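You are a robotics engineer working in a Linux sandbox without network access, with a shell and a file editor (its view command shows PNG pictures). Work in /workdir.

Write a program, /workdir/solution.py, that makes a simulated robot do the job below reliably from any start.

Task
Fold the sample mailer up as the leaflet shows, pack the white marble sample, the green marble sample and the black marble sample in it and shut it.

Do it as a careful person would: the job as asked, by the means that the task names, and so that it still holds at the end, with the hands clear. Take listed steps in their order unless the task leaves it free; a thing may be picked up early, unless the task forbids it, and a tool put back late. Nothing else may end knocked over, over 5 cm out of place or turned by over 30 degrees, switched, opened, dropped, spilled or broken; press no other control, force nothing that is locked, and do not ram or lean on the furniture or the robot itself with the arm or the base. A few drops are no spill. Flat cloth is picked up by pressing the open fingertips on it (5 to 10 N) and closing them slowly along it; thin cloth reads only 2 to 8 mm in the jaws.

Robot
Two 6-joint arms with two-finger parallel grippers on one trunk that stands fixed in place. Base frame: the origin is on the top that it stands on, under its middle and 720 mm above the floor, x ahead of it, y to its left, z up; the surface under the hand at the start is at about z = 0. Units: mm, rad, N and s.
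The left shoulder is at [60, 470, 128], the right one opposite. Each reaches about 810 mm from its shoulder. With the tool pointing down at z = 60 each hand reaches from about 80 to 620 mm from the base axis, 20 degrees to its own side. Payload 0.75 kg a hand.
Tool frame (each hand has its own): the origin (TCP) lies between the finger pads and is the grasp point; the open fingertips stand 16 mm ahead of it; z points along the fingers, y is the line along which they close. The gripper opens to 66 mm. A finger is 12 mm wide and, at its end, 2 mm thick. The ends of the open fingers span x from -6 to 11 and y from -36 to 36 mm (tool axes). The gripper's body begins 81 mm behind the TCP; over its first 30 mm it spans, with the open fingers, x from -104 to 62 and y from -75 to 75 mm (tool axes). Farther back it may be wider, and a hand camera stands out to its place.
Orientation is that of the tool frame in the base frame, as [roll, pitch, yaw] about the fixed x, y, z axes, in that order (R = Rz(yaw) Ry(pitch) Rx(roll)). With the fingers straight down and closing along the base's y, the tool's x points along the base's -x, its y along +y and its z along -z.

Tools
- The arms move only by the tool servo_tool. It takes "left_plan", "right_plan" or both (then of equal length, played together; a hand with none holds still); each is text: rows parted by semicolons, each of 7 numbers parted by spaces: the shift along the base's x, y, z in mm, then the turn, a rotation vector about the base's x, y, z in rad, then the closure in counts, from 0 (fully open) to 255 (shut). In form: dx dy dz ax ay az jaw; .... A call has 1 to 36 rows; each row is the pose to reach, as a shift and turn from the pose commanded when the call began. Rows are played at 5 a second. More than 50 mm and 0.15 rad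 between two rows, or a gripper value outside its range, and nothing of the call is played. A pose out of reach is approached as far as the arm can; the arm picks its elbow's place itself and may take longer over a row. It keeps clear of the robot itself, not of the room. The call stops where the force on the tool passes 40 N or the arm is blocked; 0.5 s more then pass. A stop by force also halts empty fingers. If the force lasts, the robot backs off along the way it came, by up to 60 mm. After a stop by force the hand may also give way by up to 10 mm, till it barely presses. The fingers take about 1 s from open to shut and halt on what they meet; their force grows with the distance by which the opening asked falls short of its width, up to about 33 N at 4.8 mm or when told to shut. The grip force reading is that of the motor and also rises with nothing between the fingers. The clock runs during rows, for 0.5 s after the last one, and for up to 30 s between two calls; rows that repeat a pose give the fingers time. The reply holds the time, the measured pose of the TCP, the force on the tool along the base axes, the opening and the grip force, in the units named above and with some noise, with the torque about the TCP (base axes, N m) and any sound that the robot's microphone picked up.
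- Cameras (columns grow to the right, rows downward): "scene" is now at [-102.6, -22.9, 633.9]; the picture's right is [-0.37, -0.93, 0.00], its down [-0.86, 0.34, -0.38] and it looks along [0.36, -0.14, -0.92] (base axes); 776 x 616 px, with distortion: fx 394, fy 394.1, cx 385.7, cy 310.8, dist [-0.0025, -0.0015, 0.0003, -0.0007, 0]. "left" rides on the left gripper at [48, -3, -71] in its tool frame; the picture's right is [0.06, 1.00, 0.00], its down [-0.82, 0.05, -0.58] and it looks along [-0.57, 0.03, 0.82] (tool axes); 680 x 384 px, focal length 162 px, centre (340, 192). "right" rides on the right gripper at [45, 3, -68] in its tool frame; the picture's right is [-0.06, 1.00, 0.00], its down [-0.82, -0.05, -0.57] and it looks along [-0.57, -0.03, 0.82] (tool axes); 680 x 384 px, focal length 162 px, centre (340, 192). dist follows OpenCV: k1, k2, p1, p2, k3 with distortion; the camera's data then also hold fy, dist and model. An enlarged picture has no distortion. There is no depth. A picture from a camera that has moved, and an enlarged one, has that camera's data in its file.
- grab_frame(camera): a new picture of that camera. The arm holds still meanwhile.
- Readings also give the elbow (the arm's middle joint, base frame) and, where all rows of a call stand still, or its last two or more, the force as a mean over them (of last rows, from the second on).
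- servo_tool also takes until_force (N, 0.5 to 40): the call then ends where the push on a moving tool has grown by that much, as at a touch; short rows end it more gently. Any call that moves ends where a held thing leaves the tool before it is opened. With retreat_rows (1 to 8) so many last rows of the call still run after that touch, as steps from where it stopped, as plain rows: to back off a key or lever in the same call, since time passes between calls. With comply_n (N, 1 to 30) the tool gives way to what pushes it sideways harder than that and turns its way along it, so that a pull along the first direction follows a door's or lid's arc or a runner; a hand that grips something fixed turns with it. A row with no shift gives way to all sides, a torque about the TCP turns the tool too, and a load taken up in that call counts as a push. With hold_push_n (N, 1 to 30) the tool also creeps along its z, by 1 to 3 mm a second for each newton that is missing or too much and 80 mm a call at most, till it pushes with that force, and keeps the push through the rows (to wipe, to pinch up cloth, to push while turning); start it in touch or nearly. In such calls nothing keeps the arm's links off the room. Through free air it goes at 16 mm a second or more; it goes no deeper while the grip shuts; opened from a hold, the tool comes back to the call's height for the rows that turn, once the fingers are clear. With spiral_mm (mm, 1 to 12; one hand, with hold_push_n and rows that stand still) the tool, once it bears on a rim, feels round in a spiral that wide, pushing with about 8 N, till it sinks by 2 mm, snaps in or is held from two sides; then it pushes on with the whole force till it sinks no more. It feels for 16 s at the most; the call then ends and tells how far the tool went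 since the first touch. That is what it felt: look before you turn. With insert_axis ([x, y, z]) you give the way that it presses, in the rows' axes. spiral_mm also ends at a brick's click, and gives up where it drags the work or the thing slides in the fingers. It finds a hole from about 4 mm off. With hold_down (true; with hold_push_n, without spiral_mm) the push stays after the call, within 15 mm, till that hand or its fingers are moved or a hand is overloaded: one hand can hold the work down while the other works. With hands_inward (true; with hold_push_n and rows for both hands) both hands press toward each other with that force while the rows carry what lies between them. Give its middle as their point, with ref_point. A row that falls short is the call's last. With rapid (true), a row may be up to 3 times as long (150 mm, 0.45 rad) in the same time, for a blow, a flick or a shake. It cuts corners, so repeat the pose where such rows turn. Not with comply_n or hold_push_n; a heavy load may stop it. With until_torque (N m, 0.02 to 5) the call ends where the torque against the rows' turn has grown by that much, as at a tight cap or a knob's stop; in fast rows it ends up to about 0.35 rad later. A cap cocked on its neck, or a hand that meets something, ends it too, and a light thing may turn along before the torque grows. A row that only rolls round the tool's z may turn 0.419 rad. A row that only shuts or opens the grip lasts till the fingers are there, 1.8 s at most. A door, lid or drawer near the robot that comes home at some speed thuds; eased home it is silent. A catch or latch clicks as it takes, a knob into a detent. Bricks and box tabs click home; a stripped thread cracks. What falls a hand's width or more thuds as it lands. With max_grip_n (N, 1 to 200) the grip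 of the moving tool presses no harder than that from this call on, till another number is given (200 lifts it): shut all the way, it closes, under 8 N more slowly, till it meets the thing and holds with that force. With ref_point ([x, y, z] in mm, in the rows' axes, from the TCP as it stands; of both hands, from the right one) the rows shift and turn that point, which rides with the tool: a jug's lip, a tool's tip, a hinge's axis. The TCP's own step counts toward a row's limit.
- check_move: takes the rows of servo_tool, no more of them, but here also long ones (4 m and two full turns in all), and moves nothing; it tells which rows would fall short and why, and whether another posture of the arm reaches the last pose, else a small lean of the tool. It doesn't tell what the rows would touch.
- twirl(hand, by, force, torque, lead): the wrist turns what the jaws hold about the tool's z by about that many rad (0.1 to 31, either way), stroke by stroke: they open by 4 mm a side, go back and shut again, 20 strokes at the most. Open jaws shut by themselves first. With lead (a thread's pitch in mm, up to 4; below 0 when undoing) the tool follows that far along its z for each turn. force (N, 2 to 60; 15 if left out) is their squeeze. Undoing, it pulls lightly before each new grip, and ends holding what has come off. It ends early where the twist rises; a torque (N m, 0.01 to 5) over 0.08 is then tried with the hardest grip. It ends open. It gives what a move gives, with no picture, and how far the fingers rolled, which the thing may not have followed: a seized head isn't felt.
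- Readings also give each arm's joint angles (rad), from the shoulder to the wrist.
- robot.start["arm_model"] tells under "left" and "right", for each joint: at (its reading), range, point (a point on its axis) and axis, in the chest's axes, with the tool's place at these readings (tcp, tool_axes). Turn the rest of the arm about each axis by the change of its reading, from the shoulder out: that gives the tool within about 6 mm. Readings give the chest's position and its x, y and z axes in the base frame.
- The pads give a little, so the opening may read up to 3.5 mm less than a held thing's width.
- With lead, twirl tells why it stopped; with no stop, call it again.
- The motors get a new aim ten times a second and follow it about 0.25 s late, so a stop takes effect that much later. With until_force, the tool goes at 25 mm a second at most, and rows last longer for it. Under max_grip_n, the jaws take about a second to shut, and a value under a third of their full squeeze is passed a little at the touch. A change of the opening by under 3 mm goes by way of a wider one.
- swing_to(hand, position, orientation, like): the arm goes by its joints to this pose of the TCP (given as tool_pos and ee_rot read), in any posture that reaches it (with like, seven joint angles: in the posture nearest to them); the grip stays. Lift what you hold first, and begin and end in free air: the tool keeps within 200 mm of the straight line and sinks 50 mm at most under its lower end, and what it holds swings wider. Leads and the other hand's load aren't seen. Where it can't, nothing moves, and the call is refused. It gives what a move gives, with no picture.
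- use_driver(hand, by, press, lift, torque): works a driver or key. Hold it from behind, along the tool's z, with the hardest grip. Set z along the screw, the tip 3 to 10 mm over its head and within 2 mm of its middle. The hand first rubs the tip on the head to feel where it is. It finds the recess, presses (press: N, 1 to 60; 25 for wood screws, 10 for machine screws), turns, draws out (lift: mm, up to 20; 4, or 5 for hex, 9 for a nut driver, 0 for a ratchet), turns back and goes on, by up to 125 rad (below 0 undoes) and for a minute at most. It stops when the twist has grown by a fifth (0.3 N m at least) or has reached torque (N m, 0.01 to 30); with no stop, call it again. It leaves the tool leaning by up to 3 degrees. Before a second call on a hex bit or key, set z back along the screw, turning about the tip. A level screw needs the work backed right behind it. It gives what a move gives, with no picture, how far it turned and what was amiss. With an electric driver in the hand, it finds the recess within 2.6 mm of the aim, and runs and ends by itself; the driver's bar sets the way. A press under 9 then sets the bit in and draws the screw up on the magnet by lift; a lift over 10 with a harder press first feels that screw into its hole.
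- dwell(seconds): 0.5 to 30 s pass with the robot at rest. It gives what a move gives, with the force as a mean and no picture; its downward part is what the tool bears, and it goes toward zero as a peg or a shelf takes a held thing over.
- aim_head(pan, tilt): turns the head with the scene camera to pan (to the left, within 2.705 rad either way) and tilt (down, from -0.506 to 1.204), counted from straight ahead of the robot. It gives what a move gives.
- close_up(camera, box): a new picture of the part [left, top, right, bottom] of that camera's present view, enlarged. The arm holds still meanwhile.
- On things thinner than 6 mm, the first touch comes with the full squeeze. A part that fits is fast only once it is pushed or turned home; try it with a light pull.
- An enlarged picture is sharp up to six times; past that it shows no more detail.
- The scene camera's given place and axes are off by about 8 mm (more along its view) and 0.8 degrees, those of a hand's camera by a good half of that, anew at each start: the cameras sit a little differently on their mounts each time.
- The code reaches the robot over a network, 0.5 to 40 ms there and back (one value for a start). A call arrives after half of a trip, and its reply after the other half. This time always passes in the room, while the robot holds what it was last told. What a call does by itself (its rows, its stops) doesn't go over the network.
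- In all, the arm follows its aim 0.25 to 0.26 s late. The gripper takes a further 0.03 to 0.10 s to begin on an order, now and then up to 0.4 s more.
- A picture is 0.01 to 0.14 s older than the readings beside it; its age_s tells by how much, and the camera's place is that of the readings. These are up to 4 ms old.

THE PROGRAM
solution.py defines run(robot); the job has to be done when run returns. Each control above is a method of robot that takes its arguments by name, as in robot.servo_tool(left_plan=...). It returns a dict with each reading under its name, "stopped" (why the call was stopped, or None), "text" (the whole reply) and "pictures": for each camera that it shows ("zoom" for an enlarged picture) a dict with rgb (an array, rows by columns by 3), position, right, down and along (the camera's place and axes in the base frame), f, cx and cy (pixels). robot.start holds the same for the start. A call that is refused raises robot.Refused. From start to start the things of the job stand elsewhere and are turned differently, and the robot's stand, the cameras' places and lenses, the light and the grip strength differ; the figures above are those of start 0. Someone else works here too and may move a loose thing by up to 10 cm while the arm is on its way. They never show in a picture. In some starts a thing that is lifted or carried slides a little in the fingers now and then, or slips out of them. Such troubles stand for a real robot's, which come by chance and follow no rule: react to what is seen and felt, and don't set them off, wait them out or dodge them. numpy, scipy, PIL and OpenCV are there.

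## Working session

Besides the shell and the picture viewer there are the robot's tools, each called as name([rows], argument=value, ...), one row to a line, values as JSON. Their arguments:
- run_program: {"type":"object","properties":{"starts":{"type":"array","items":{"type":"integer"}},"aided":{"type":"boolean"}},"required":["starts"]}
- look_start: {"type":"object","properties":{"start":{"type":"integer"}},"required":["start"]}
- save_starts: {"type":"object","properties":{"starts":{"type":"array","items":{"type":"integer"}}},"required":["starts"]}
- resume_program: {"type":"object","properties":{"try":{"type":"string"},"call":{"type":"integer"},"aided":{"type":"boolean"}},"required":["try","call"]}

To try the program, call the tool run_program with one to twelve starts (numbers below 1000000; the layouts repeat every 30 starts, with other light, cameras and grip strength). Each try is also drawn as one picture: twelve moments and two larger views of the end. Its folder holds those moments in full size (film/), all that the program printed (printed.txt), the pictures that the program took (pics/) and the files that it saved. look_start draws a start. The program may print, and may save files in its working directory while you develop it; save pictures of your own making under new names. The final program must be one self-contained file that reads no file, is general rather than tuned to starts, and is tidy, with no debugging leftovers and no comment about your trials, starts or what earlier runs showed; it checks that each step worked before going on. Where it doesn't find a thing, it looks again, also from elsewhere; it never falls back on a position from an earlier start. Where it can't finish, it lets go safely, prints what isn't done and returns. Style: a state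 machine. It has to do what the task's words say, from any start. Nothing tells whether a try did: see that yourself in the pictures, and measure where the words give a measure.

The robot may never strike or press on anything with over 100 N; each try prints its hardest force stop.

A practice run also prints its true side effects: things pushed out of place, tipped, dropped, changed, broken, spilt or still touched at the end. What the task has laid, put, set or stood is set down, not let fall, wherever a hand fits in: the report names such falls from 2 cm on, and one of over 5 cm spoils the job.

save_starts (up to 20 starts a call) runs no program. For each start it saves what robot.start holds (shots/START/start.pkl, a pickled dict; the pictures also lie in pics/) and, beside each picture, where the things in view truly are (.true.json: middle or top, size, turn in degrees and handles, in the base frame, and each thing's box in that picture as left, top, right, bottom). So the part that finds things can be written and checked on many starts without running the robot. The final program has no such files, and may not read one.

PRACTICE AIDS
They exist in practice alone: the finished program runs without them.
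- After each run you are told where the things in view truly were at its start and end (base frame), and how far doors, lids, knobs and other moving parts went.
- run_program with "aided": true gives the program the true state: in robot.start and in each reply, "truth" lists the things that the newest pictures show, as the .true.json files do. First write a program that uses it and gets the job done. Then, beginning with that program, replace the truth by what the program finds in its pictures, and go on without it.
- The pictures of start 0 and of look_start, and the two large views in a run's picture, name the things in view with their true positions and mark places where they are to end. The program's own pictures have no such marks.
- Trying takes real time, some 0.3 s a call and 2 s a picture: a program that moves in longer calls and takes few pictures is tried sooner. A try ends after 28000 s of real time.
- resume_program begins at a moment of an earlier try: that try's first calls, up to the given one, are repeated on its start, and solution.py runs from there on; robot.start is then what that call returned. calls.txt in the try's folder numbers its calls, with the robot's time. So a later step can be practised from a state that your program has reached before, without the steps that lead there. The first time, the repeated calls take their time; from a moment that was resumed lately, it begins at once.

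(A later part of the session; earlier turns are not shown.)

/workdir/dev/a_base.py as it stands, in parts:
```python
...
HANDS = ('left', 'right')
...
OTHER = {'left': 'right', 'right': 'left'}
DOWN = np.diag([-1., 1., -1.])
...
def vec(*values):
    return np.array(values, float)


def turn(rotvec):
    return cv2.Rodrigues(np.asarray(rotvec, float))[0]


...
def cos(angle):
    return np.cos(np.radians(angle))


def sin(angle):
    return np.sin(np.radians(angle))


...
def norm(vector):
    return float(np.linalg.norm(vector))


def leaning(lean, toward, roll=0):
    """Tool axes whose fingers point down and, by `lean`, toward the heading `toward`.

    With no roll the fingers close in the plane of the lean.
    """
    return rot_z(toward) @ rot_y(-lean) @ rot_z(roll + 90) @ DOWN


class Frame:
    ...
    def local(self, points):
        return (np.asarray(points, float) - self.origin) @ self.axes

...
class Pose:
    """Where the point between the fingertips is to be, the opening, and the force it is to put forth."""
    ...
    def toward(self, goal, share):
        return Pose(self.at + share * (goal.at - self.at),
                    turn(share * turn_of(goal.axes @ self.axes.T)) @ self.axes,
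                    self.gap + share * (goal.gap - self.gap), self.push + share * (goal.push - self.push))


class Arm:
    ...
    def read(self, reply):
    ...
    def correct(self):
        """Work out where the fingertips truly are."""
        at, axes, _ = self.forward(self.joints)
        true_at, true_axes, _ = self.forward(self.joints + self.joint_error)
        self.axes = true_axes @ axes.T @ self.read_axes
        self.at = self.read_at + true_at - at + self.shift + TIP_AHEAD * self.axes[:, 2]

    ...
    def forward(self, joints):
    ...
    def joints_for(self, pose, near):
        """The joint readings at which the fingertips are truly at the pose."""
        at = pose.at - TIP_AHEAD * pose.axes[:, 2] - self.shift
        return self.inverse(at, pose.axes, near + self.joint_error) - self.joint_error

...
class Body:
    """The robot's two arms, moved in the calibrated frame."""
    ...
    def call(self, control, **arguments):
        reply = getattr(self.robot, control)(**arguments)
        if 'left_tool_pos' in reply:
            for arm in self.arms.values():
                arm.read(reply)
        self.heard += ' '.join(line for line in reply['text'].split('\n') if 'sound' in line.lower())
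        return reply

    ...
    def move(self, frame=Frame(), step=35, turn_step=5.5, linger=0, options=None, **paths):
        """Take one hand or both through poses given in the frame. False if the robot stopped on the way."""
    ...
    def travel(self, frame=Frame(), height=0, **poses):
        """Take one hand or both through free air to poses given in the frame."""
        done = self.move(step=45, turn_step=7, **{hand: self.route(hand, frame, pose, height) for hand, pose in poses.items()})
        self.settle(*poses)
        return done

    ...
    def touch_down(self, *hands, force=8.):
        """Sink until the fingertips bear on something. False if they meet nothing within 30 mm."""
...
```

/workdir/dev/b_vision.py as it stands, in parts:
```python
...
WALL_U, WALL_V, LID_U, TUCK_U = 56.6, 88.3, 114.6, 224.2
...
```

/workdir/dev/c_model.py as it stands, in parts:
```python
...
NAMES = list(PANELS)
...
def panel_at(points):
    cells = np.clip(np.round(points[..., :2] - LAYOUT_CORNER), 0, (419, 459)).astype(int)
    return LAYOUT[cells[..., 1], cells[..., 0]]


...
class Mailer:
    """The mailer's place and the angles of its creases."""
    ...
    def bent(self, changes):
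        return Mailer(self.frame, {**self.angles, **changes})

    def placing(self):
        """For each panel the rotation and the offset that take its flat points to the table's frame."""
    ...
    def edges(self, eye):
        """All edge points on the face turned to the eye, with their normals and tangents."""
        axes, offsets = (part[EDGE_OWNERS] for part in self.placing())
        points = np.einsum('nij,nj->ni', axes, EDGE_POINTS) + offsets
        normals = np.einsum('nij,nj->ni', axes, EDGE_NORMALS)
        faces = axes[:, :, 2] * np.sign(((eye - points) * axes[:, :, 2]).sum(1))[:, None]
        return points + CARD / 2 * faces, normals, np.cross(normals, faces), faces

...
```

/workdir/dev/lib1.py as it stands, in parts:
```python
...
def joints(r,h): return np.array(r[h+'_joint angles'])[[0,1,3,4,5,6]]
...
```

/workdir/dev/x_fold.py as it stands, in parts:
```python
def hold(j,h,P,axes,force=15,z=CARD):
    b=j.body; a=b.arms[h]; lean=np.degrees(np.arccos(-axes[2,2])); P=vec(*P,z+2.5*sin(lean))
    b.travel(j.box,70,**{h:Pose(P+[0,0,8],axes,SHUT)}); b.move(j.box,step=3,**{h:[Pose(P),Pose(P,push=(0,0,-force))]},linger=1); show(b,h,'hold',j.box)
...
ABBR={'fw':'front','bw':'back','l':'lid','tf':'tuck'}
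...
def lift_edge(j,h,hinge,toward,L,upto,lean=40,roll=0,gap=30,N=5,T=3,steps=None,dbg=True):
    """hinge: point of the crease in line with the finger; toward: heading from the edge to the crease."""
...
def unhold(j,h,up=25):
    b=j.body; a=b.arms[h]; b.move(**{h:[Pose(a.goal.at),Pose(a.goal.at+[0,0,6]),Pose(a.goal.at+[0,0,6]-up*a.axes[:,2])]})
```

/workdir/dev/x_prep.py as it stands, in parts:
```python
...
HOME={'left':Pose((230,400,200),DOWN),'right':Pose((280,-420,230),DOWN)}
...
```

```bash
cd /workdir; cat > dev/dry.py <<'E'
"""usage: dry.py  -- runs solution.py's run() on a kinematic stand-in and reports limits and clearances."""
import os,sys
os.makedirs('/tmp/dry',exist_ok=True); os.chdir('/tmp/dry')
exec(open('/workdir/solution.py').read())
from scipy.spatial import cKDTree
def cuboid(x,y,z,d=7):
    g=np.stack(np.meshgrid(*[np.linspace(a,b,2+int(abs(b-a)/d)) for a,b in(x,y,z)],indexing='ij'),-1)
    m=np.ones(g.shape[:3],bool); m[1:-1,1:-1,1:-1]=False; return g[m]
BODY=np.vstack([cuboid((-30,30),(-75,75),(-127,-97)),cuboid((30,62),(-20,20),(-125,-87)),cuboid((-104,-30),(-25,25),(-140,-97)),cuboid((-32,32),(-32,32),(-250,-127),12)])
def fingers(gap):
    P=[(x*(6+5*min(s,65)/65),k*(gap/2+y*(2+.5*min(s,65))),-s) for s in np.arange(0,97,4.) for x in(-1,0,1) for y in(0,.33,.66,1) for k in(-1,1)]
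    return np.array(P)
def cloud(a): return [a.at+P@a.axes.T for P in (fingers(a.goal.gap),BODY)]
def links(a):
    q=a.joints; axes,off=np.eye(3),np.zeros(3); pts=[]
    for p,s,x in zip(a.points,a.shafts,q-a.zero):
        pts.append(axes@p+off); st=turn(s*x); off=axes@(p-st@p)+off; axes=axes@st
    return np.linspace(pts[2],pts[4],12)
GRID=np.stack(np.meshgrid(np.arange(-118,278,3.),np.arange(-215,216,3.)),-1).reshape(-1,2); LAB=panel_at(GRID); GRID=np.c_[GRID,np.full(len(GRID),1.5)][LAB>=0]; LAB=LAB[LAB>=0]
class Dry: job=None; quiet=False
def report(b,h,st):
    a=b.arms[h]; F,B=cloud(a); o=b.arms[OTHER[h]]; O=np.vstack(cloud(o)); A=np.vstack([F,B])
    d={'hand':cKDTree(O).query(A)[0].min(),'pole':min(np.linalg.norm(A[:,:2],axis=1).min(),np.linalg.norm(links(a)[:,:2],axis=1).min()-30)-25,'table':B[:,2].min(),
       'arm':cKDTree(links(o)).query(np.vstack([A,links(a)]))[0].min()-35}
    j=Dry.job
    if j is not None and hasattr(j,'mailer'):
        ax,of=j.mailer.placing(); P=np.einsum('nij,nj->ni',ax[LAB],GRID)+of[LAB]; up=P[:,2]>5
        if up.any():
            for nm,C in(('body',B),('fing',F)):
                x=cKDTree(C).query(P[up])[0]
                for k in set(LAB[up][x<12]): d[nm+':'+NAMES[k]]=x[LAB[up]==k].min()-1.5
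    for k,v in d.items(): st[k]=min(st.get(k,1e9),v)
    st.setdefault('q',[]).append(a.joints.copy())
def play(s,rows,options):
    S={h:{} for h in rows}
    for k in range(len(next(iter(rows.values())))):
        for h in rows:
            a=s.arms[h]; p=rows[h][k]; q=a.joints
            for f in(.34,.67,1): q=a.joints_for(a.goal.toward(p,f),q)
            a.joints=q; a.read_at,a.read_axes,_=a.forward(q); a.correct(); a.goal=p; a.gap=p.gap; a.force=-p.push; a.unsure=False
            if norm(a.at-p.at)>1: S[h]['MISS']=norm(a.at-p.at)
        for h in rows: report(s,h,S[h])
    for h,st in S.items():
        Q=np.array(st.pop('q')); a=s.arms[h]; m=np.minimum(Q-a.range[:,0],a.range[:,1]-Q).min(0)
        bad=['j%d lim %.2f'%(i+1,m[i]) for i in range(6) if m[i]<.2]+(['j5 %.2f'%np.abs(Q[:,4]).min()] if np.abs(Q[:,4]).min()<.25 else [])
        bad+=['%s %.0f'%kv for kv in st.items() if kv[1]<(12 if ':' in kv[0] or kv[0]=='table' else 25) or kv[0]=='MISS']
        if bad or not Dry.quiet: print('  ',h[0],(Dry.job.box.local(a.at) if Dry.job else a.at).round(),'q456',Q[-1,3:].round(1),' '.join(bad))
    return True
def swing(s,h,at,axes,like=None):
    a=s.arms[h]; q=vec(np.arctan2(at[1]-a.points[0][1],at[0]-60),0,1.5,0,1.5,0) if like is None else like
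    p=Pose(at,axes,a.goal.gap); a.joints=a.joints_for(p,q); a.read_at,a.read_axes,_=a.forward(a.joints); a.correct(); a.goal=p
Body.play=play; Body.swing=swing; Body.settle=lambda s,*h,**k:None; Body.call=lambda s,*a,**k:{}; Body.touch_down=lambda s,*a,**k:True
_restore=restore
def restore(*a): Dry.job=_restore(*a); return Dry.job
def mark(*a): pass
def show(*a): pass
def snap(j,tag='',*a): return {}
def relook(j,tag='',*a,**k): return {}
def log(*a): pass
def note(*a): print(*a)
Dry.quiet='-v' not in sys.argv
run(None)
E
cat >> dev/x_fold.py <<'E'
def note(*a): log(*a)
def expect(j,**k):
    if not hasattr(j,'mailer'): j.mailer=Mailer(j.box)
    j.mailer=Mailer(j.box,j.mailer.angles).bent({ABBR[n]:v for n,v in k.items()})
E
cat > dev/e9.py <<'E'
def run(robot):
    j=restore(robot,'021','A'); b=j.body; expect(j)
    for h in HANDS: b.swing(h,HOME[h].at,DOWN)
    hold(j,'right',(170,-20),leaning(35,45,180),12)
    lift_edge(j,'left',(TUCK_U,0),180,51.1,62,steps=[10,35,62],T=3,gap=20)
    unhold(j,'right'); relook(j,'tuck',200,(60,0,40)); mark(j,'tuck'); expect(j,tf=30)
    hold(j,'right',(-30,-10),leaning(45,55,180),14)
    h='left'; R=leaning(55,180,0)
    def P(r,t,T=0,lean=55,off=0): return Pose(vec(WALL_U+r*cos(t),0,2.5+r*sin(t))+off*vec(sin(t),0,-cos(t)),leaning(lean,180,0),0,push=(-T*sin(t),0,T*cos(t)))
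    b.travel(j.box,40,left=Pose((285,0,6),R,0))
    for t,p in [(0,P(195,0)),(10,P(193,10,1)),(20,P(192,20,1)),(32,P(190,32,1)),(42,P(165,38,1,off=3)),(60,P(150,56,1,off=3)),(75,P(120,75,1.5,off=3)),(90,P(110,90,1.5,50,off=3)),(105,P(110,105,1.5,45,off=3)),(120,P(110,120,1.5,40,off=3))]:
        expect(j,bw=t); b.move(j.box,step=8,left=p); show(b,h,t,j.box); snap(j,'hold %s'%b.arms['right'].force,150,(60,0,60))
    mark(j,'b120'); unhold(j,'right',130); snap(j,'',150,(60,0,60))
    for t,p in [(135,P(110,135,1.5,30,off=3)),(150,P(110,150,1.5,20,off=3)),(156,P(110,156,3,20,off=3))]:
        expect(j,bw=t); b.move(j.box,step=8,left=p); show(b,h,t,j.box); snap(j,'',150,(60,0,60))
    b.call('dwell',seconds=5); snap(j,'',150,(60,0,60))
    for t in (140,120,100,85,75): expect(j,bw=max(t,90)); b.move(j.box,step=15,left=P(110,t,0,50-max(t-90,0)/2,off=3))
    b.travel(j.box,120,left=Pose((150,200,120))); b.travel(height=120,right=HOME['right']); relook(j,'back',200,(60,0,40)); mark(j,'back')
E
dev/mk.sh a_base.py b_vision.py c_model.py dbg.py x_prep.py x_fold.py e9.py; python3 dev/dry.py
```

```text
   l [285.  -0.   6.] q456 [ 0.8  1.6 -0.7] table 0 fing:tuck 10
   l [252.  -0.   2.] q456 [ 0.8  1.5 -0.7] table -3 fing:tuck -1
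   l [247.  -0.  36.] q456 [ 0.8  1.5 -0.7] table 3 fing:tuck -1
   l [237.   0.  68.] q456 [ 0.8  1.6 -0.6] fing:tuck 3
   l [218.   0. 103.] q456 [ 0.9  1.6 -0.5] fing:tuck 8
   l [188.  -0. 102.] q456 [ 0.9  1.5 -0.5] fing:lid 10 fing:tuck 9
   l [143.  -0. 125.] q456 [ 0.9  1.5 -0.5] fing:lid 9 fing:tuck 9
   l [ 91.   0. 118.] q456 [ 1.   1.4 -0.4] fing:lid 0 fing:tuck 10
   l [ 60.  -0. 113.] q456 [ 0.9  1.3 -0.3] fing:lid 1
   l [ 31.  -0. 110.] q456 [ 0.8  1.2 -0.2] fing:lid 1
   l [ 4. -0. 99.] q456 [ 0.7  1.2 -0.1] fing:lid 2
   r [-83. -85. 103.] q456 [1.1 0.6 0. ] body:lid -1 body:tuck -0 body:right wing -1
   l [-19.  -0.  82.] q456 [0.6 1.1 0.1] fing:lid 2
   l [-37.  -0.  60.] q456 [0.4 1.1 0.2] fing:lid 2
   l [-43.   0.  50.] q456 [0.4 1.1 0.2] fing:lid 3
   l [-26.  -0.  76.] q456 [0.4 1.1 0.2] fing:lid -1
   l [ 4. -0. 99.] q456 [ 0.6  1.2 -0. ] fing:lid -1 fing:tuck 10
   l [ 40.  -0. 111.] q456 [ 0.8  1.2 -0.2] fing:lid -1 fing:tuck -1
   l [ 69.  -0. 112.] q456 [ 0.9  1.3 -0.4] fing:lid -1
```

```bash
cd /workdir; python3 - <<'E'
s=open('dev/x_fold.py').read()
s=s.replace("Pose(a.goal.at+[0,0,6]-up*a.axes[:,2])]})","Pose(a.goal.at+[0,0,10]-up*vec(*a.axes[:2,2],0)/max(norm(a.axes[:2,2]),.2))]})")
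open('dev/x_fold.py','w').write(s)
s=open('dev/e9.py').read()
s=s.replace("leaning(55,180,0)","leaning(46,180,0)").replace("lean=55,off","lean=46+6*0,off").replace("P(195,0)","P(200,0)").replace("P(193,10,1)","P(198,10,1)").replace("P(192,20,1)","P(196,20,1)").replace("P(190,32,1)","P(193,32,1)").replace("(42,P(165,38,1,off=3)),(60,P(150,56,1,off=3))","(45,P(175,43,1,50,off=3)),(62,P(150,58,1,55,off=3))").replace("P(120,75,1.5,off=3)","P(120,75,1.5,55,off=3)").replace("unhold(j,'right',130)","unhold(j,'right',150)")
open('dev/e9.py','w').write(s)
E
dev/mk.sh a_base.py b_vision.py c_model.py dbg.py x_prep.py x_fold.py e9.py; python3 dev/dry.py | grep -v 'fing:[a-z]* [-0-9]*\( fing:[a-z]* [-0-9]*\)*$'
```

```text
   r [-116. -133.   15.] q456 [ 1.7  0.6 -0.9] body:lid -1 body:tuck -0 body:right wing -1
```

resume_program(try="021_start29", call=201, aided=true)

```text
start 29: the program ran to its end; ended at 373 s after 65 calls; force stops 0; side effects: none; picture: runs/023_start29/film.png
truly, at the start (base frame, mm): sample mailer middle [56.0, -273.0, 2.0], turned -98.0 degrees; marble sample middle [264.0, -22.0, 8.0], turned -92.0 degrees; sample mailer inside top [60.0, -274.0, 3.0], turned -98.0 degrees; marble sample middle [400.0, -10.0, 8.0], turned -176.0 degrees; marble sample middle [221.0, 112.0, 8.0], turned -149.0 degrees; tumbler barrel middle [415.0, 425.0, 50.0], turned -90.0 degrees; thumb nut middle [395.0, 315.0, 8.0], turned 90.0 degrees; barrel lid middle [295.0, 315.0, 13.0], turned -90.0 degrees; tumbler frame middle [365.0, 663.0, 48.0], turned -90.0 degrees; leaflet middle [628.0, 640.0, 133.0], turned -90.0 degrees; sample mailer tuck flap middle [303.0, -308.0, 2.0], turned to -0.0 degrees (shut 90.0, open 0.0); leaflet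 middle [510.0, -277.0, 133.0], turned -85.0 degrees; sample mailer right lid wing middle [211.0, -394.0, 2.0], turned to 0.0 degrees (shut 90.0, open 0.0); sample mailer lid middle [223.0, -297.0, 2.0], turned to -0.0 degrees (shut 90.0, open 0.0); sample mailer right back ear middle [124.0, -394.0, 2.0], turned to 0.0 degrees (shut 90.0, open 0.0); sample mailer back wall middle [140.0, -285.0, 2.0], turned to -0.0 degrees (shut 90.0, open 0.0)
truly, at the end (base frame, mm): sample mailer middle [175.0, -29.0, 2.0], turned -52.0 degrees; marble sample middle [93.0, 268.0, 8.0], turned -91.0 degrees; sample mailer inside top [179.0, -27.0, 3.0], turned -52.0 degrees; marble sample middle [152.0, 277.0, 8.0], turned 90.0 degrees; marble sample middle [33.0, 275.0, 8.0], turned 90.0 degrees; sample mailer left lid wing middle [232.0, 142.0, 44.0], turned to 0.2 degrees (shut 90.0, open 0.0); barrel lid middle [295.0, 315.0, 13.0], turned -90.0 degrees; sample mailer left back ear middle [173.0, 109.0, 2.0], turned to 0.2 degrees (shut 90.0, open 0.0); sample mailer tuck flap middle [320.0, 86.0, 110.0], turned to 44.9 degrees (shut 90.0, open 0.0); sample mailer left inner wall middle [62.0, 113.0, 2.0], turned to 0.1 degrees (shut 90.0, open 0.0); sample mailer lid middle [293.0, 65.0, 43.0], turned to 49.1 degrees (shut 90.0, open 0.0); sample mailer left wall top middle [82.0, 88.0, 2.0], turned to -0.0 degrees (shut 90.0, open 0.0); sample mailer left outer wall middle [102.0, 63.0, 2.0], turned to 0.0 degrees (shut 90.0, open 0.0); sample mailer back wall middle [242.0, 24.0, 2.0], turned to -0.2 degrees (shut 90.0, open 0.0); thumb nut middle [395.0, 315.0, 8.0], turned 90.0 degrees; sample mailer left front ear middle [41.0, 5.0, 2.0], turned to 0.3 degrees (shut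 90.0, open 0.0)
truly, parts that move: sample mailer tuck flap turns from 90 (shut) to 0 (open) degrees: -0 at the start, -0 to 91.7 on the way, 44.9 at the end; sample mailer right lid wing turns from 90 (shut) to 0 (open) degrees: 0 at the start, 0 to 0.3 on the way, 0.3 at the end; sample mailer lid turns from 90 (shut) to 0 (open) degrees: -0 at the start, -0 to 109.3 on the way, 49.1 at the end; sample mailer right back ear turns from 90 (shut) to 0 (open) degrees: 0 at the start, 0 to 0.4 on the way, 0.4 at the end; sample mailer back wall turns from 90 (shut) to 0 (open) degrees: -0 at the start, -0.2 to 8.2 on the way, -0.2 at the end; sample mailer left lid wing turns from 90 (shut) to 0 (open) degrees: 0.2 at the start, 0.2 to 0.2 on the way, 0.2 at the end; sample mailer left back ear turns from 90 (shut) to 0 (open) degrees: 0.2 at the start, 0.2 to 0.2 on the way, 0.2 at the end; sample mailer right inner wall turns from 90 (shut) to 0 (open) degrees: 0.2 at the start, 0.2 to 0.2 on the way, 0.2 at the end
```

```bash
/workdir/dev/L 70 150
```

```text
/workdir/runs/023_start29
#207 hold r aim [170.  -20.    4.4] err [-0.5 -0.  -1.2] F [-0.6 -1.2 22.8] gap 0.0
#211 edge l aim [267.6  -0.    8. ] err [0.5 0.1 3.2] F [ 5.4 -0.5  1.9] gap 20.4
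#212 10 l aim [266.9   0.   16.9] err [ 0.3 -0.3  1.5] F [ 5.5 -0.4 -2.7] gap 21.1
#212       hold [-0.2  0.1 20.3] [319.1  75.9   3.2]
#213  [(187.0, -22.0, 2.0, 39.0, 0)] tf=6
#214 35 l aim [258.4   0.   37.3] err [-21.2   0.4   0.5] F [ 2.9 -3.1 -0.3] gap 20.5
#214       hold [ 0.   0.8 20.3] [319.1  75.9   3.2]
#215  [(187.0, -22.0, 2.0, 39.0, 0)] 
#216 62 l aim [240.5  -0.   53.1] err [-16.6   1.4  -3.8] F [ 1.5 -3.8 -1.5] gap 20.5
#216       hold [-0.5  0.2 21. ] [319.1  75.9   3.2]
#217  [(187.0, -22.0, 2.0, 39.0, 0)] 
#220 tuck [(187.0, -22.0, 2.0, 39.0, 0)] 
#220    box 175.6 -16.7 39.5 n=213 (fit-truth [-1.1 -0.5] 0.3)
#220 MARK tuck
#224 hold r aim [-30.  -10.    4.8] err [-1.4 -1.7 -2. ] F [ 6.2  4.2 14.6] gap 0.0
#226 0 l aim [256.6   0.    2.5] err [20.2  0.4  2.1] F [ 8.5 -3.1  0.2] gap 0.1
#227 hold [ 2.   3.8 18.7] [(187.0, -22.0, 2.0, 39.0, 0)] 
#228 10 l aim [251.6   0.   36.9] err [21.4  1.   2.7] F [ 7.5  0.1 -1.1] gap 0.1
#229 hold [ 1.   3.  18.6] [(186.0, -23.0, 2.0, 39.0, 0)] bw=4 l=6 tf=2
#230 20 l aim [240.8   0.   69.5] err [22.4  1.5  3.2] F [ 6.8  2.  -0.6] gap 0.1
#231 hold [-0.3  0.  21.4] [(186.0, -23.0, 2.0, 39.0, 0)] bw=8 l=12 tf=5
#232 32 l aim [220.3  -0.  104.8] err [20.6  0.7  3.9] F [6.9 2.9 1.4] gap 0.1
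#233 hold [ 0.8  1.  21.6] [(186.0, -23.0, 2.0, 39.0, 0)] bw=6 l=30 tf=8
#234 45 l aim [186.6   0.  119.7] err [23.7 -0.  13.7] F [10.   3.9 10.2] gap 0.1
#235 hold [-0.5 -0.7 22.1] [(186.0, -23.0, 2.0, 39.0, 0)] l=51 tf=8
#236 62 l aim [138.6  -0.  128.1] err [ 1.6 -0.3 10.8] F [3.  0.1 4. ] gap 0.1
#237 hold [ 0.6  2.3 20.3] [(186.0, -24.0, 2.0, 39.0, 0)] l=58 tf=71
#238 75 l aim [ 90.6   0.  117.6] err [-1.7 -0.5  6.2] F [ 1.7 -3.6  1.3] gap 0.1
#239 hold [ 1.3  2.8 18.7] [(186.0, -24.0, 2.0, 39.0, 0)] l=76 tf=92
#240 90 l aim [ 59.6   0.  112.5] err [-2.8  0.2  4.8] F [ 1.1 -0.8 -0.1] gap 0.1
#241 hold [ 0.4  3.2 18.7] [(186.0, -24.0, 2.0, 39.0, 0)] bw=2 l=88 tf=88
#242 105 l aim [ 31.   -0.  109.5] err [-2.6  0.4  3. ] F [ 0.9 -0.8 -0.2] gap 0.1
#243 hold [ 0.8  2.6 19. ] [(186.0, -24.0, 2.0, 39.0, 0)] bw=3 l=100 tf=77
#244 120 l aim [ 4.2 -0.  99.3] err [-2.8  0.7  0.2] F [0.8 2.4 1.2] gap 0.1
#245 hold [ 1.7  3.5 18.7] [(186.0, -24.0, 2.0, 39.0, 0)] bw=4 l=106 tf=72
#245 MARK b120
#247  [(187.0, -22.0, 2.0, 38.0, 0)] bw=3 l=105 tf=72
#248 135 l aim [-19.1  -0.   82.4] err [-2.1  0.6 -0.9] F [2.  3.3 0.5] gap 0.1
#249  [(183.0, -26.0, 2.0, 38.0, 0)] bw=1 l=93 tf=56
#250 150 l aim [-37.2   0.   60.1] err [-0.1  1.1 -1. ] F [1.8 3.4 0.4] gap 0.1
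#251  [(178.0, -30.0, 2.0, 39.0, 0)] bw=3 l=101 tf=56
#252 156 l aim [-42.7   0.   50. ] err [-5.3  2.   0.9] F [ 0.4 -1.5  5.9] gap 0.1
#253  [(177.0, -30.0, 2.0, 39.0, 0)] l=109 tf=63
#255  [(177.0, -29.0, 2.0, 39.0, 0)] l=109 tf=66
#266 back [(175.0, -29.0, 2.0, 38.0, 0)] l=49 tf=45
#266    box 163.8 -23.9 39.0 n=182 (fit-truth [-0.9 -0.7] 0.8)
#266 MARK back
```

```bash
cd /workdir; cat > dev/e10.py <<'E'
def run(robot):
    j=restore(robot,'021','A'); b=j.body; rng=np.random.default_rng(1)
    for h in HANDS: b.swing(h,HOME[h].at,DOWN)
    for h,P,lean,toward,roll,gap in [('left',(420,200),40,220,0,20),('left',(420,200),45,220,0,66),('left',(170,205),0,-90,0,0),('left',(170,215),25,-120,0,30),('left',(420,10),45,-70,0,0),('left',(420,10),30,-100,-60,0),
            ('right',(240,-250),40,90,180,30),('right',(240,-250),50,90,180,66),('right',(380,-70),0,90,180,0),('right',(380,-70),35,80,180,0),('right',(60,-130),40,40,180,20),('right',(380,-70),20,120,-90,0)]:
        a=b.arms[h]; R=leaning(lean,toward,roll); z0=gap/2*sin(lean)*abs(cos(roll))
        b.travel(height=70,**{h:Pose((*P,z0+25),R,gap)})
        for d in((0,0,-10),(8,0,0),(-8,0,0),(0,8,0),(0,-8,0),(0,0,5),(0,0,-10)): b.move(step=5,**{h:Pose(a.goal.at+d)})
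        t=b.touch_down(h,force=5); a.bias[:]=0; log(h,lean,gap,t,'z %.1f'%(a.at[2]-z0),a.force); p=a.at.copy(); o=[]
        for F in((0,0,-4),(0,0,-10),(0,0,-16),(4,0,-16),(-4,0,-16),(0,4,-16),(0,-4,-16),(0,0,-16),(0,0,-6)):
            if not b.move(linger=1,**{h:Pose(p,push=F)}): break
            o.append(a.force+F)
        log('   ',np.array(o)[[0,1,2,7,8]].round().astype(int).tolist() if len(o)==9 else o,a.at-p)
        b.move(**{h:[Pose(p),Pose(p+[0,0,20])]})
        if (h,lean)==('left',30): b.travel(height=70,left=HOME['left'])
E
dev/mk.sh a_base.py b_vision.py c_model.py dbg.py x_prep.py x_fold.py e10.py; python3 dev/dry.py
```

```text
   r [-161.  -14.   31.] q456 [-1.   0.8  3.6] j6 lim -0.55
   r [-161.  -14.   21.] q456 [-1.   0.8  3.7] j6 lim -0.60
   r [-155.  -19.   21.] q456 [-1.1  0.8  3.7] j6 lim -0.60
   r [-161.  -14.   21.] q456 [-1.   0.8  3.7] j6 lim -0.60
   r [-156.   -8.   21.] q456 [-1.   0.8  3.6] j6 lim -0.60
   r [-161.  -14.   21.] q456 [-1.   0.8  3.7] j6 lim -0.60
   r [-161.  -14.   26.] q456 [-1.   0.8  3.6] j6 lim -0.58
   r [-161.  -14.   16.] q456 [-1.1  0.8  3.7] j6 lim -0.63
   r [-161.  -14.   16.] q456 [-1.1  0.8  3.7] j6 lim -0.63
   r [-161.  -14.   16.] q456 [-1.1  0.8  3.7] j6 lim -0.63
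   r [-161.  -14.   16.] q456 [-1.1  0.8  3.7] j6 lim -0.63
   r [-161.  -14.   16.] q456 [-1.1  0.8  3.7] j6 lim -0.63
   r [-161.  -14.   16.] q456 [-1.1  0.8  3.7] j6 lim -0.63
   r [-161.  -14.   16.] q456 [-1.1  0.8  3.7] j6 lim -0.63
   r [-161.  -14.   16.] q456 [-1.1  0.8  3.7] j6 lim -0.63
   r [-161.  -14.   16.] q456 [-1.1  0.8  3.7] j6 lim -0.63
   r [-161.  -14.   16.] q456 [-1.1  0.8  3.7] j6 lim -0.63
   r [-161.  -14.   36.] q456 [-1.   0.8  3.6] j6 lim -0.63
   r [ 124. -171.   25.] q456 [ 0.4  1.1 -1.5] j6 lim -0.37
```

```bash
cd /workdir; ls; ls dev; wc -l dev/*.py; cat dev/a_base.py
```

```text
dev
pics
runs
shots
solution.py
start0
view
014_start18.pkl
014_start28.pkl
L
a_base.py
b_vision.py
c_model.py
cal1.py
cal2.py
dbg.py
dry.py
e1.py
e10.py
e2.py
e3.py
e4.py
e5.py
e6.py
e7.py
e8.py
e9.py
fr.py
geo.py
kin.py
kp.py
kp2.py
lib0.py
lib1.py
mk.sh
mont.py
rect.py
vis0.py
x_fold.py
x_prep.py
  354 dev/a_base.py
  196 dev/b_vision.py
  133 dev/c_model.py
   17 dev/cal1.py
   30 dev/cal2.py
   64 dev/dbg.py
   62 dev/dry.py
   17 dev/e1.py
   15 dev/e10.py
   16 dev/e2.py
   27 dev/e3.py
   12 dev/e4.py
   24 dev/e5.py
   15 dev/e6.py
   12 dev/e7.py
   23 dev/e8.py
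   18 dev/e9.py
   21 dev/fr.py
   16 dev/geo.py
   23 dev/kin.py
   14 dev/kp.py
   10 dev/kp2.py
   68 dev/lib0.py
  132 dev/lib1.py
   12 dev/mont.py
   12 dev/rect.py
   54 dev/vis0.py
   39 dev/x_fold.py
   58 dev/x_prep.py
 1494 total
"""Fold the sample mailer, pack the three marble samples in it and shut it.

Units are mm, N and, unless a name says otherwise, degrees. The mailer's frame has its origin under the
middle of the base panel, with u toward the lid, v to the left and z up.
"""
import cv2
import numpy as np
from scipy.spatial.transform import Rotation

HANDS = ('left', 'right')
SIDE = {'left': 1, 'right': -1}
OTHER = {'left': 'right', 'right': 'left'}
DOWN = np.diag([-1., 1., -1.])
OPEN, SHUT = 66., 0.
TIP_AHEAD = 16.
SLIDING_FRICTION = .55


class Failed(Exception):
    """A step did not work."""


# ---------------------------------------------------------------- geometry

def vec(*values):
    return np.array(values, float)


def turn(rotvec):
    return cv2.Rodrigues(np.asarray(rotvec, float))[0]


def turn_of(matrix):
    return Rotation.from_matrix(matrix).as_rotvec()


def rot_x(angle):
    return turn([np.radians(angle), 0, 0])


def rot_y(angle):
    return turn([0, np.radians(angle), 0])


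def rot_z(angle):
    return turn([0, 0, np.radians(angle)])


def cos(angle):
    return np.cos(np.radians(angle))


def sin(angle):
    return np.sin(np.radians(angle))


def wrap(angle, period=360):
    return (angle + period / 2) % period - period / 2


def norm(vector):
    return float(np.linalg.norm(vector))


def leaning(lean, toward, roll=0):
    """Tool axes whose fingers point down and, by `lean`, toward the heading `toward`.

    With no roll the fingers close in the plane of the lean.
    """
    return rot_z(toward) @ rot_y(-lean) @ rot_z(roll + 90) @ DOWN


class Frame:
    """A place on the table."""

    def __init__(self, x=0., y=0., yaw=0.):
        self.x, self.y, self.yaw = x, y, yaw
        self.origin, self.axes = vec(x, y, 0), rot_z(yaw)

    def world(self, points):
        return np.asarray(points, float) @ self.axes.T + self.origin

    def local(self, points):
        return (np.asarray(points, float) - self.origin) @ self.axes

    def moved(self, step):
        return Frame(self.x + step[0], self.y + step[1], self.yaw + step[2])


# ---------------------------------------------------------------- arms

class Pose:
    """Where the point between the fingertips is to be, the opening, and the force it is to put forth."""

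    def __init__(self, at=None, axes=None, gap=None, push=(0, 0, 0)):
        self.at = None if at is None else np.array(at, float)
        self.axes, self.gap, self.push = axes, gap, np.array(push, float)

    def after(self, last, frame):
        return Pose(last.at if self.at is None else frame.world(self.at),
                    last.axes if self.axes is None else frame.axes @ self.axes,
                    last.gap if self.gap is None else self.gap, frame.axes @ self.push)

    def toward(self, goal, share):
        return Pose(self.at + share * (goal.at - self.at),
                    turn(share * turn_of(goal.axes @ self.axes.T)) @ self.axes,
                    self.gap + share * (goal.gap - self.gap), self.push + share * (goal.push - self.push))


class Arm:
    """An arm's kinematics, its calibration and what it was last told."""
    JOINTS = [0, 1, 3, 4, 5, 6]
    STIFFNESS = vec(72, 200, 130, 40, 110, 10)

    def __init__(self, hand, start):
        model, chest = start['arm_model'][hand], vec(0, 0, 128)
        self.hand = hand
        self.zero = np.array(model['at'])[self.JOINTS]
        self.range = np.array(model['range'])[self.JOINTS]
        self.points = np.array(model['point'])[self.JOINTS] + chest
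        self.shafts = np.array(model['axis'])[self.JOINTS]
        self.shafts /= np.linalg.norm(self.shafts, axis=1)[:, None]
        self.tcp = np.array(model['tcp']) + chest
        self.tool = Rotation.from_matrix(np.array(model['tool_axes']).T).as_matrix()
        self.joint_error, self.shift, self.mount = np.zeros(6), np.zeros(3), np.zeros(6)
        self.heading = np.zeros(6)
        self.read(start)
        self.rebase(self.gap)

    def read(self, reply):
        key = self.hand + '_'
        self.read_at = vec(*reply[key + 'tool_pos'])
        self.read_axes = Rotation.from_euler('xyz', reply[key + 'ee_rot']).as_matrix()
        self.joints = np.array(reply[key + 'joint angles'])[self.JOINTS]
        self.force = vec(*reply[key + 'contact_force'])
        self.gap = reply[key + 'finger_gap']
        self.correct()

    def correct(self):
        """Work out where the fingertips truly are."""
        at, axes, _ = self.forward(self.joints)
        true_at, true_axes, _ = self.forward(self.joints + self.joint_error)
        self.axes = true_axes @ axes.T @ self.read_axes
        self.at = self.read_at + true_at - at + self.shift + TIP_AHEAD * self.axes[:, 2]

    def rebase(self, gap):
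        """Take the measured pose as the commanded one, as the robot does after a stop."""
        self.told = self.read_at, self.read_axes
        self.goal = Pose(self.at, self.axes, gap)
        self.bias = np.zeros(6)
        self.unsure = True

    def forward(self, joints):
        axes, offset, points, shafts = np.eye(3), np.zeros(3), [], []
        for point, shaft, angle in zip(self.points, self.shafts, joints - self.zero):
            points.append(axes @ point + offset)
            shafts.append(axes @ shaft)
            step = turn(shaft * angle)
            offset = axes @ (point - step @ point) + offset
            axes = axes @ step
        at, shafts = axes @ self.tcp + offset, np.array(shafts)
        return at, axes @ self.tool, np.vstack([np.cross(shafts, at - np.array(points)).T, shafts.T])

    def inverse(self, at, axes, joints):
        joints = np.array(joints)
        for _ in range(40):
            now, now_axes, jacobian = self.forward(joints)
            miss = np.r_[at - now, 200 * cv2.Rodrigues(axes @ now_axes.T)[0].ravel()]
            jacobian[3:] *= 200
            step = np.linalg.solve(jacobian.T @ jacobian + 10 * np.eye(6), jacobian.T @ miss)
            size = np.abs(step).max()
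            joints += step * min(1, .3 / max(size, 1e-9))
            if size < 2e-5:
                break
        return joints

    def joints_for(self, pose, near):
        """The joint readings at which the fingertips are truly at the pose."""
        at = pose.at - TIP_AHEAD * pose.axes[:, 2] - self.shift
        return self.inverse(at, pose.axes, near + self.joint_error) - self.joint_error

    def lag(self, joints, heading, push):
        """How far the joints stay behind their aim from weight, friction and a push at the tips."""
        _, axes, jacobian = self.forward(joints)
        lever = -(jacobian[2] + np.cross(jacobian[3:].T, -130 * axes[:, 2])[:, 2])
        rising = vec(-4, .024 * lever[1] - 5.2, 2, .1 * lever[3] - 4, .1 * lever[4] - 2.6, -5)
        falling = vec(4, .086 * lever[1] - 6.9, .029 * lever[2] + 8.8, .1 * lever[3] + 4, .1 * lever[4] + 3, 5)
        torque = jacobian[:3].T @ push + jacobian[3:].T @ np.cross(TIP_AHEAD * axes[:, 2], push)
        return ((rising + falling + heading * (rising - falling)) / 2 - torque / self.STIFFNESS) * 1e-3

    def aims(self, poses):
        """The poses to command so that the fingertips pass through the given ones."""
        joints = rest = self.inverse(self.read_at, self.read_axes, self.joints)
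        aims = []
        for pose in poses:
            joints = self.joints_for(pose, joints)
            moving = np.abs(joints - rest) > .0012
            self.heading = np.where(moving, np.sign(joints - rest), self.heading)
            rest = np.where(moving, joints, rest)
            aims.append(self.forward(joints - self.lag(joints, self.heading, pose.push) + self.bias)[:2])
        return aims

    def wrist(self, pose):
        """A pose's lean, as a rotation vector, and its roll in degrees within the wrist's range."""
        along = pose.axes[:, 2]
        lean = np.cross([0, 0, -1], along)
        lean *= np.arccos(np.clip(-along[2], -1, 1)) / max(norm(lean), 1e-9)
        upright = turn(-lean) @ pose.axes @ DOWN
        reach = pose.at - 216 * along - self.points[0]
        heading = np.degrees(np.arctan2(reach[1], reach[0]))
        return lean, heading + wrap(np.degrees(np.arctan2(upright[1, 0], upright[0, 0])) - heading)

    def miss(self):
        """How far each joint is from its goal."""
        now = self.inverse(self.read_at, self.read_axes, self.joints)
        return self.joints_for(self.goal, now) - now

    def reckon_told(self):
        """In free air, recover the commanded pose from the measured one."""
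        now = self.inverse(self.read_at, self.read_axes, self.joints)
        self.told = self.forward(now - self.lag(now, self.heading, np.zeros(3)))[:2]
        self.unsure = False


class Body:
    """The robot's two arms, moved in the calibrated frame."""
    MAX_ROWS = 28

    def __init__(self, robot):
        self.robot = robot
        self.arms = {hand: Arm(hand, robot.start) for hand in HANDS}
        self.heard = ''

    def call(self, control, **arguments):
        reply = getattr(self.robot, control)(**arguments)
        if 'left_tool_pos' in reply:
            for arm in self.arms.values():
                arm.read(reply)
        self.heard += ' '.join(line for line in reply['text'].split('\n') if 'sound' in line.lower())
        return reply

    def swing(self, hand, at, axes):
        """Go by the joints through free air; this also fixes the commanded pose."""
        arm = self.arms[hand]
        pose = Pose(at, axes, arm.goal.gap)
        tcp = pose.at - TIP_AHEAD * axes[:, 2]
        reply = self.call('swing_to', hand=hand, position=list(tcp),
                          orientation=list(Rotation.from_matrix(axes).as_euler('xyz')))
        arm.rebase(pose.gap)
        if not reply['stopped']:
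            arm.told, arm.goal, arm.unsure = (tcp, axes), pose, False

    def move(self, frame=Frame(), step=35, turn_step=5.5, linger=0, options=None, **paths):
        """Take one hand or both through poses given in the frame. False if the robot stopped on the way."""
        paths = {hand: path if isinstance(path, list) else [path] for hand, path in paths.items()}
        rows = {hand: [] for hand in paths}
        last = {hand: self.arms[hand].goal for hand in paths}
        for poses in zip(*paths.values()):
            goals = {hand: pose.after(last[hand], frame) for hand, pose in zip(paths, poses)}
            count = max(max(norm(goal.at - last[hand].at) / step,
                            np.degrees(norm(turn_of(goal.axes @ last[hand].axes.T))) / turn_step,
                            norm(goal.push - last[hand].push) / 5) for hand, goal in goals.items())
            count = max(1, int(np.ceil(count - 1e-6)))
            for hand, goal in goals.items():
                rows[hand] += [last[hand].toward(goal, (k + 1) / count) for k in range(count)]
            last = goals
        rows = {hand: poses + [poses[-1]] * linger for hand, poses in rows.items()}
        total = len(next(iter(rows.values())))
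        return all(self.play({hand: poses[k:k + self.MAX_ROWS] for hand, poses in rows.items()}, options or {})
                   for k in range(0, total, self.MAX_ROWS))

    def play(self, rows, options):
        aims = {hand: [self.arms[hand].told] + self.arms[hand].aims(poses) for hand, poses in rows.items()}
        plans = {hand + '_plan': [] for hand in rows}
        for k in range(len(next(iter(rows.values())))):
            steps = {hand: (aim[k + 1][0] - aim[k][0], turn_of(aim[k + 1][1] @ aim[k][1].T)) for hand, aim in aims.items()}
            parts = 1 + int(max(max(norm(shift) / 48, norm(twist) / .14) for shift, twist in steps.values()))
            for hand, (shift, twist) in steps.items():
                (at, axes), (from_at, from_axes) = aims[hand][0], aims[hand][k]
                for share in np.arange(1, parts + 1) / parts:
                    row = *(from_at + share * shift - at), *turn_of(turn(share * twist) @ from_axes @ axes.T)
                    plans[hand + '_plan'].append(' '.join('%.4f' % x for x in row)
                                                 + ' %d' % round(255 * np.clip(1 - rows[hand][k].gap / OPEN, 0, 1)))
        reply = self.call('servo_tool', **{key: '; '.join(plan) for key, plan in plans.items()}, **options)
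        done = not reply['stopped'] and 'out of reach' not in reply['text']
        for hand, poses in rows.items():
            arm = self.arms[hand]
            if done:
                arm.told, arm.goal = aims[hand][-1], poses[-1]
            else:
                arm.rebase(poses[-1].gap if abs(poses[-1].gap - arm.goal.gap) < 1 else arm.gap)
        return done

    def route(self, hand, frame, pose, height):
        """The way to a pose over the given height, with the wrist kept off its stop."""
        arm = self.arms[hand]
        start, goal = arm.goal, pose.after(arm.goal, frame)
        (lean, roll), (new_lean, new_roll) = arm.wrist(start), arm.wrist(goal)
        way = [Pose((*start.at[:2], max(start.at[2], height)))]
        for share in np.linspace(.2, 1, 5):
            at = start.at + share * (goal.at - start.at)
            axes = turn(lean + share * (new_lean - lean)) @ rot_z(roll + share * (new_roll - roll)) @ DOWN
            way.append(Pose((*at[:2], max(at[2], height)), axes, goal.gap))
        return way + [Pose(goal.at)]

    def travel(self, frame=Frame(), height=0, **poses):
        """Take one hand or both through free air to poses given in the frame."""
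        done = self.move(step=45, turn_step=7, **{hand: self.route(hand, frame, pose, height) for hand, pose in poses.items()})
        self.settle(*poses)
        return done

    def bear(self, force, **places):
        """Slide to places on the table while pressing down, at whatever height the fingertips have met it."""
        paths = {}
        for hand, place in places.items():
            arm = self.arms[hand]
            way = vec(*(place - arm.goal.at)[:2], 0)
            push = force * (SLIDING_FRICTION * way / max(norm(way), 3) - vec(0, 0, 1))
            paths[hand] = [Pose(vec(*arm.goal.at[:2], arm.at[2]) + share * way, push=push) for share in (.2, 1)]
        return self.move(step=12, **paths)

    def touch_down(self, *hands, force=8.):
        """Sink until the fingertips bear on something. False if they meet nothing within 30 mm."""
        arms = [self.arms[hand] for hand in hands]
        tops = [arm.at[2] for arm in arms]
        while all(top - arm.at[2] < 30 for top, arm in zip(tops, arms)):
            before = [arm.at[2] for arm in arms]
            self.move(**{arm.hand: Pose((*arm.goal.at[:2], arm.at[2] - 1), push=(0, 0, -force)) for arm in arms})
            if all(height - arm.at[2] < .4 and arm.force[2] > 3 for height, arm in zip(before, arms)):
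                return True
            for height, arm in zip(before, arms):
                if height - arm.at[2] < .4 and arm.force[2] <= 3:
                    arm.bias += arm.miss()
        return False

    def settle(self, *hands, within=1.2):
        """In free air, take out what the joints' friction has left of the way."""
        for attempt in range(3):
            off = [hand for hand in hands if norm(self.arms[hand].at - self.arms[hand].goal.at) > within]
            for hand in hands:
                arm = self.arms[hand]
                if arm.unsure or (hand in off and norm(arm.at - arm.goal.at) > 4):
                    arm.reckon_told()
                    arm.bias = np.zeros(6)
                elif hand in off and attempt:
                    arm.bias += .7 * arm.miss()
            if not off:
                break
            self.move(**{hand: Pose() for hand in off})
        for hand in hands:
            self.arms[hand].bias = np.zeros(6)

    def picture(self, camera):
        return self.call('grab_frame', camera=camera)['pictures'][camera]
```

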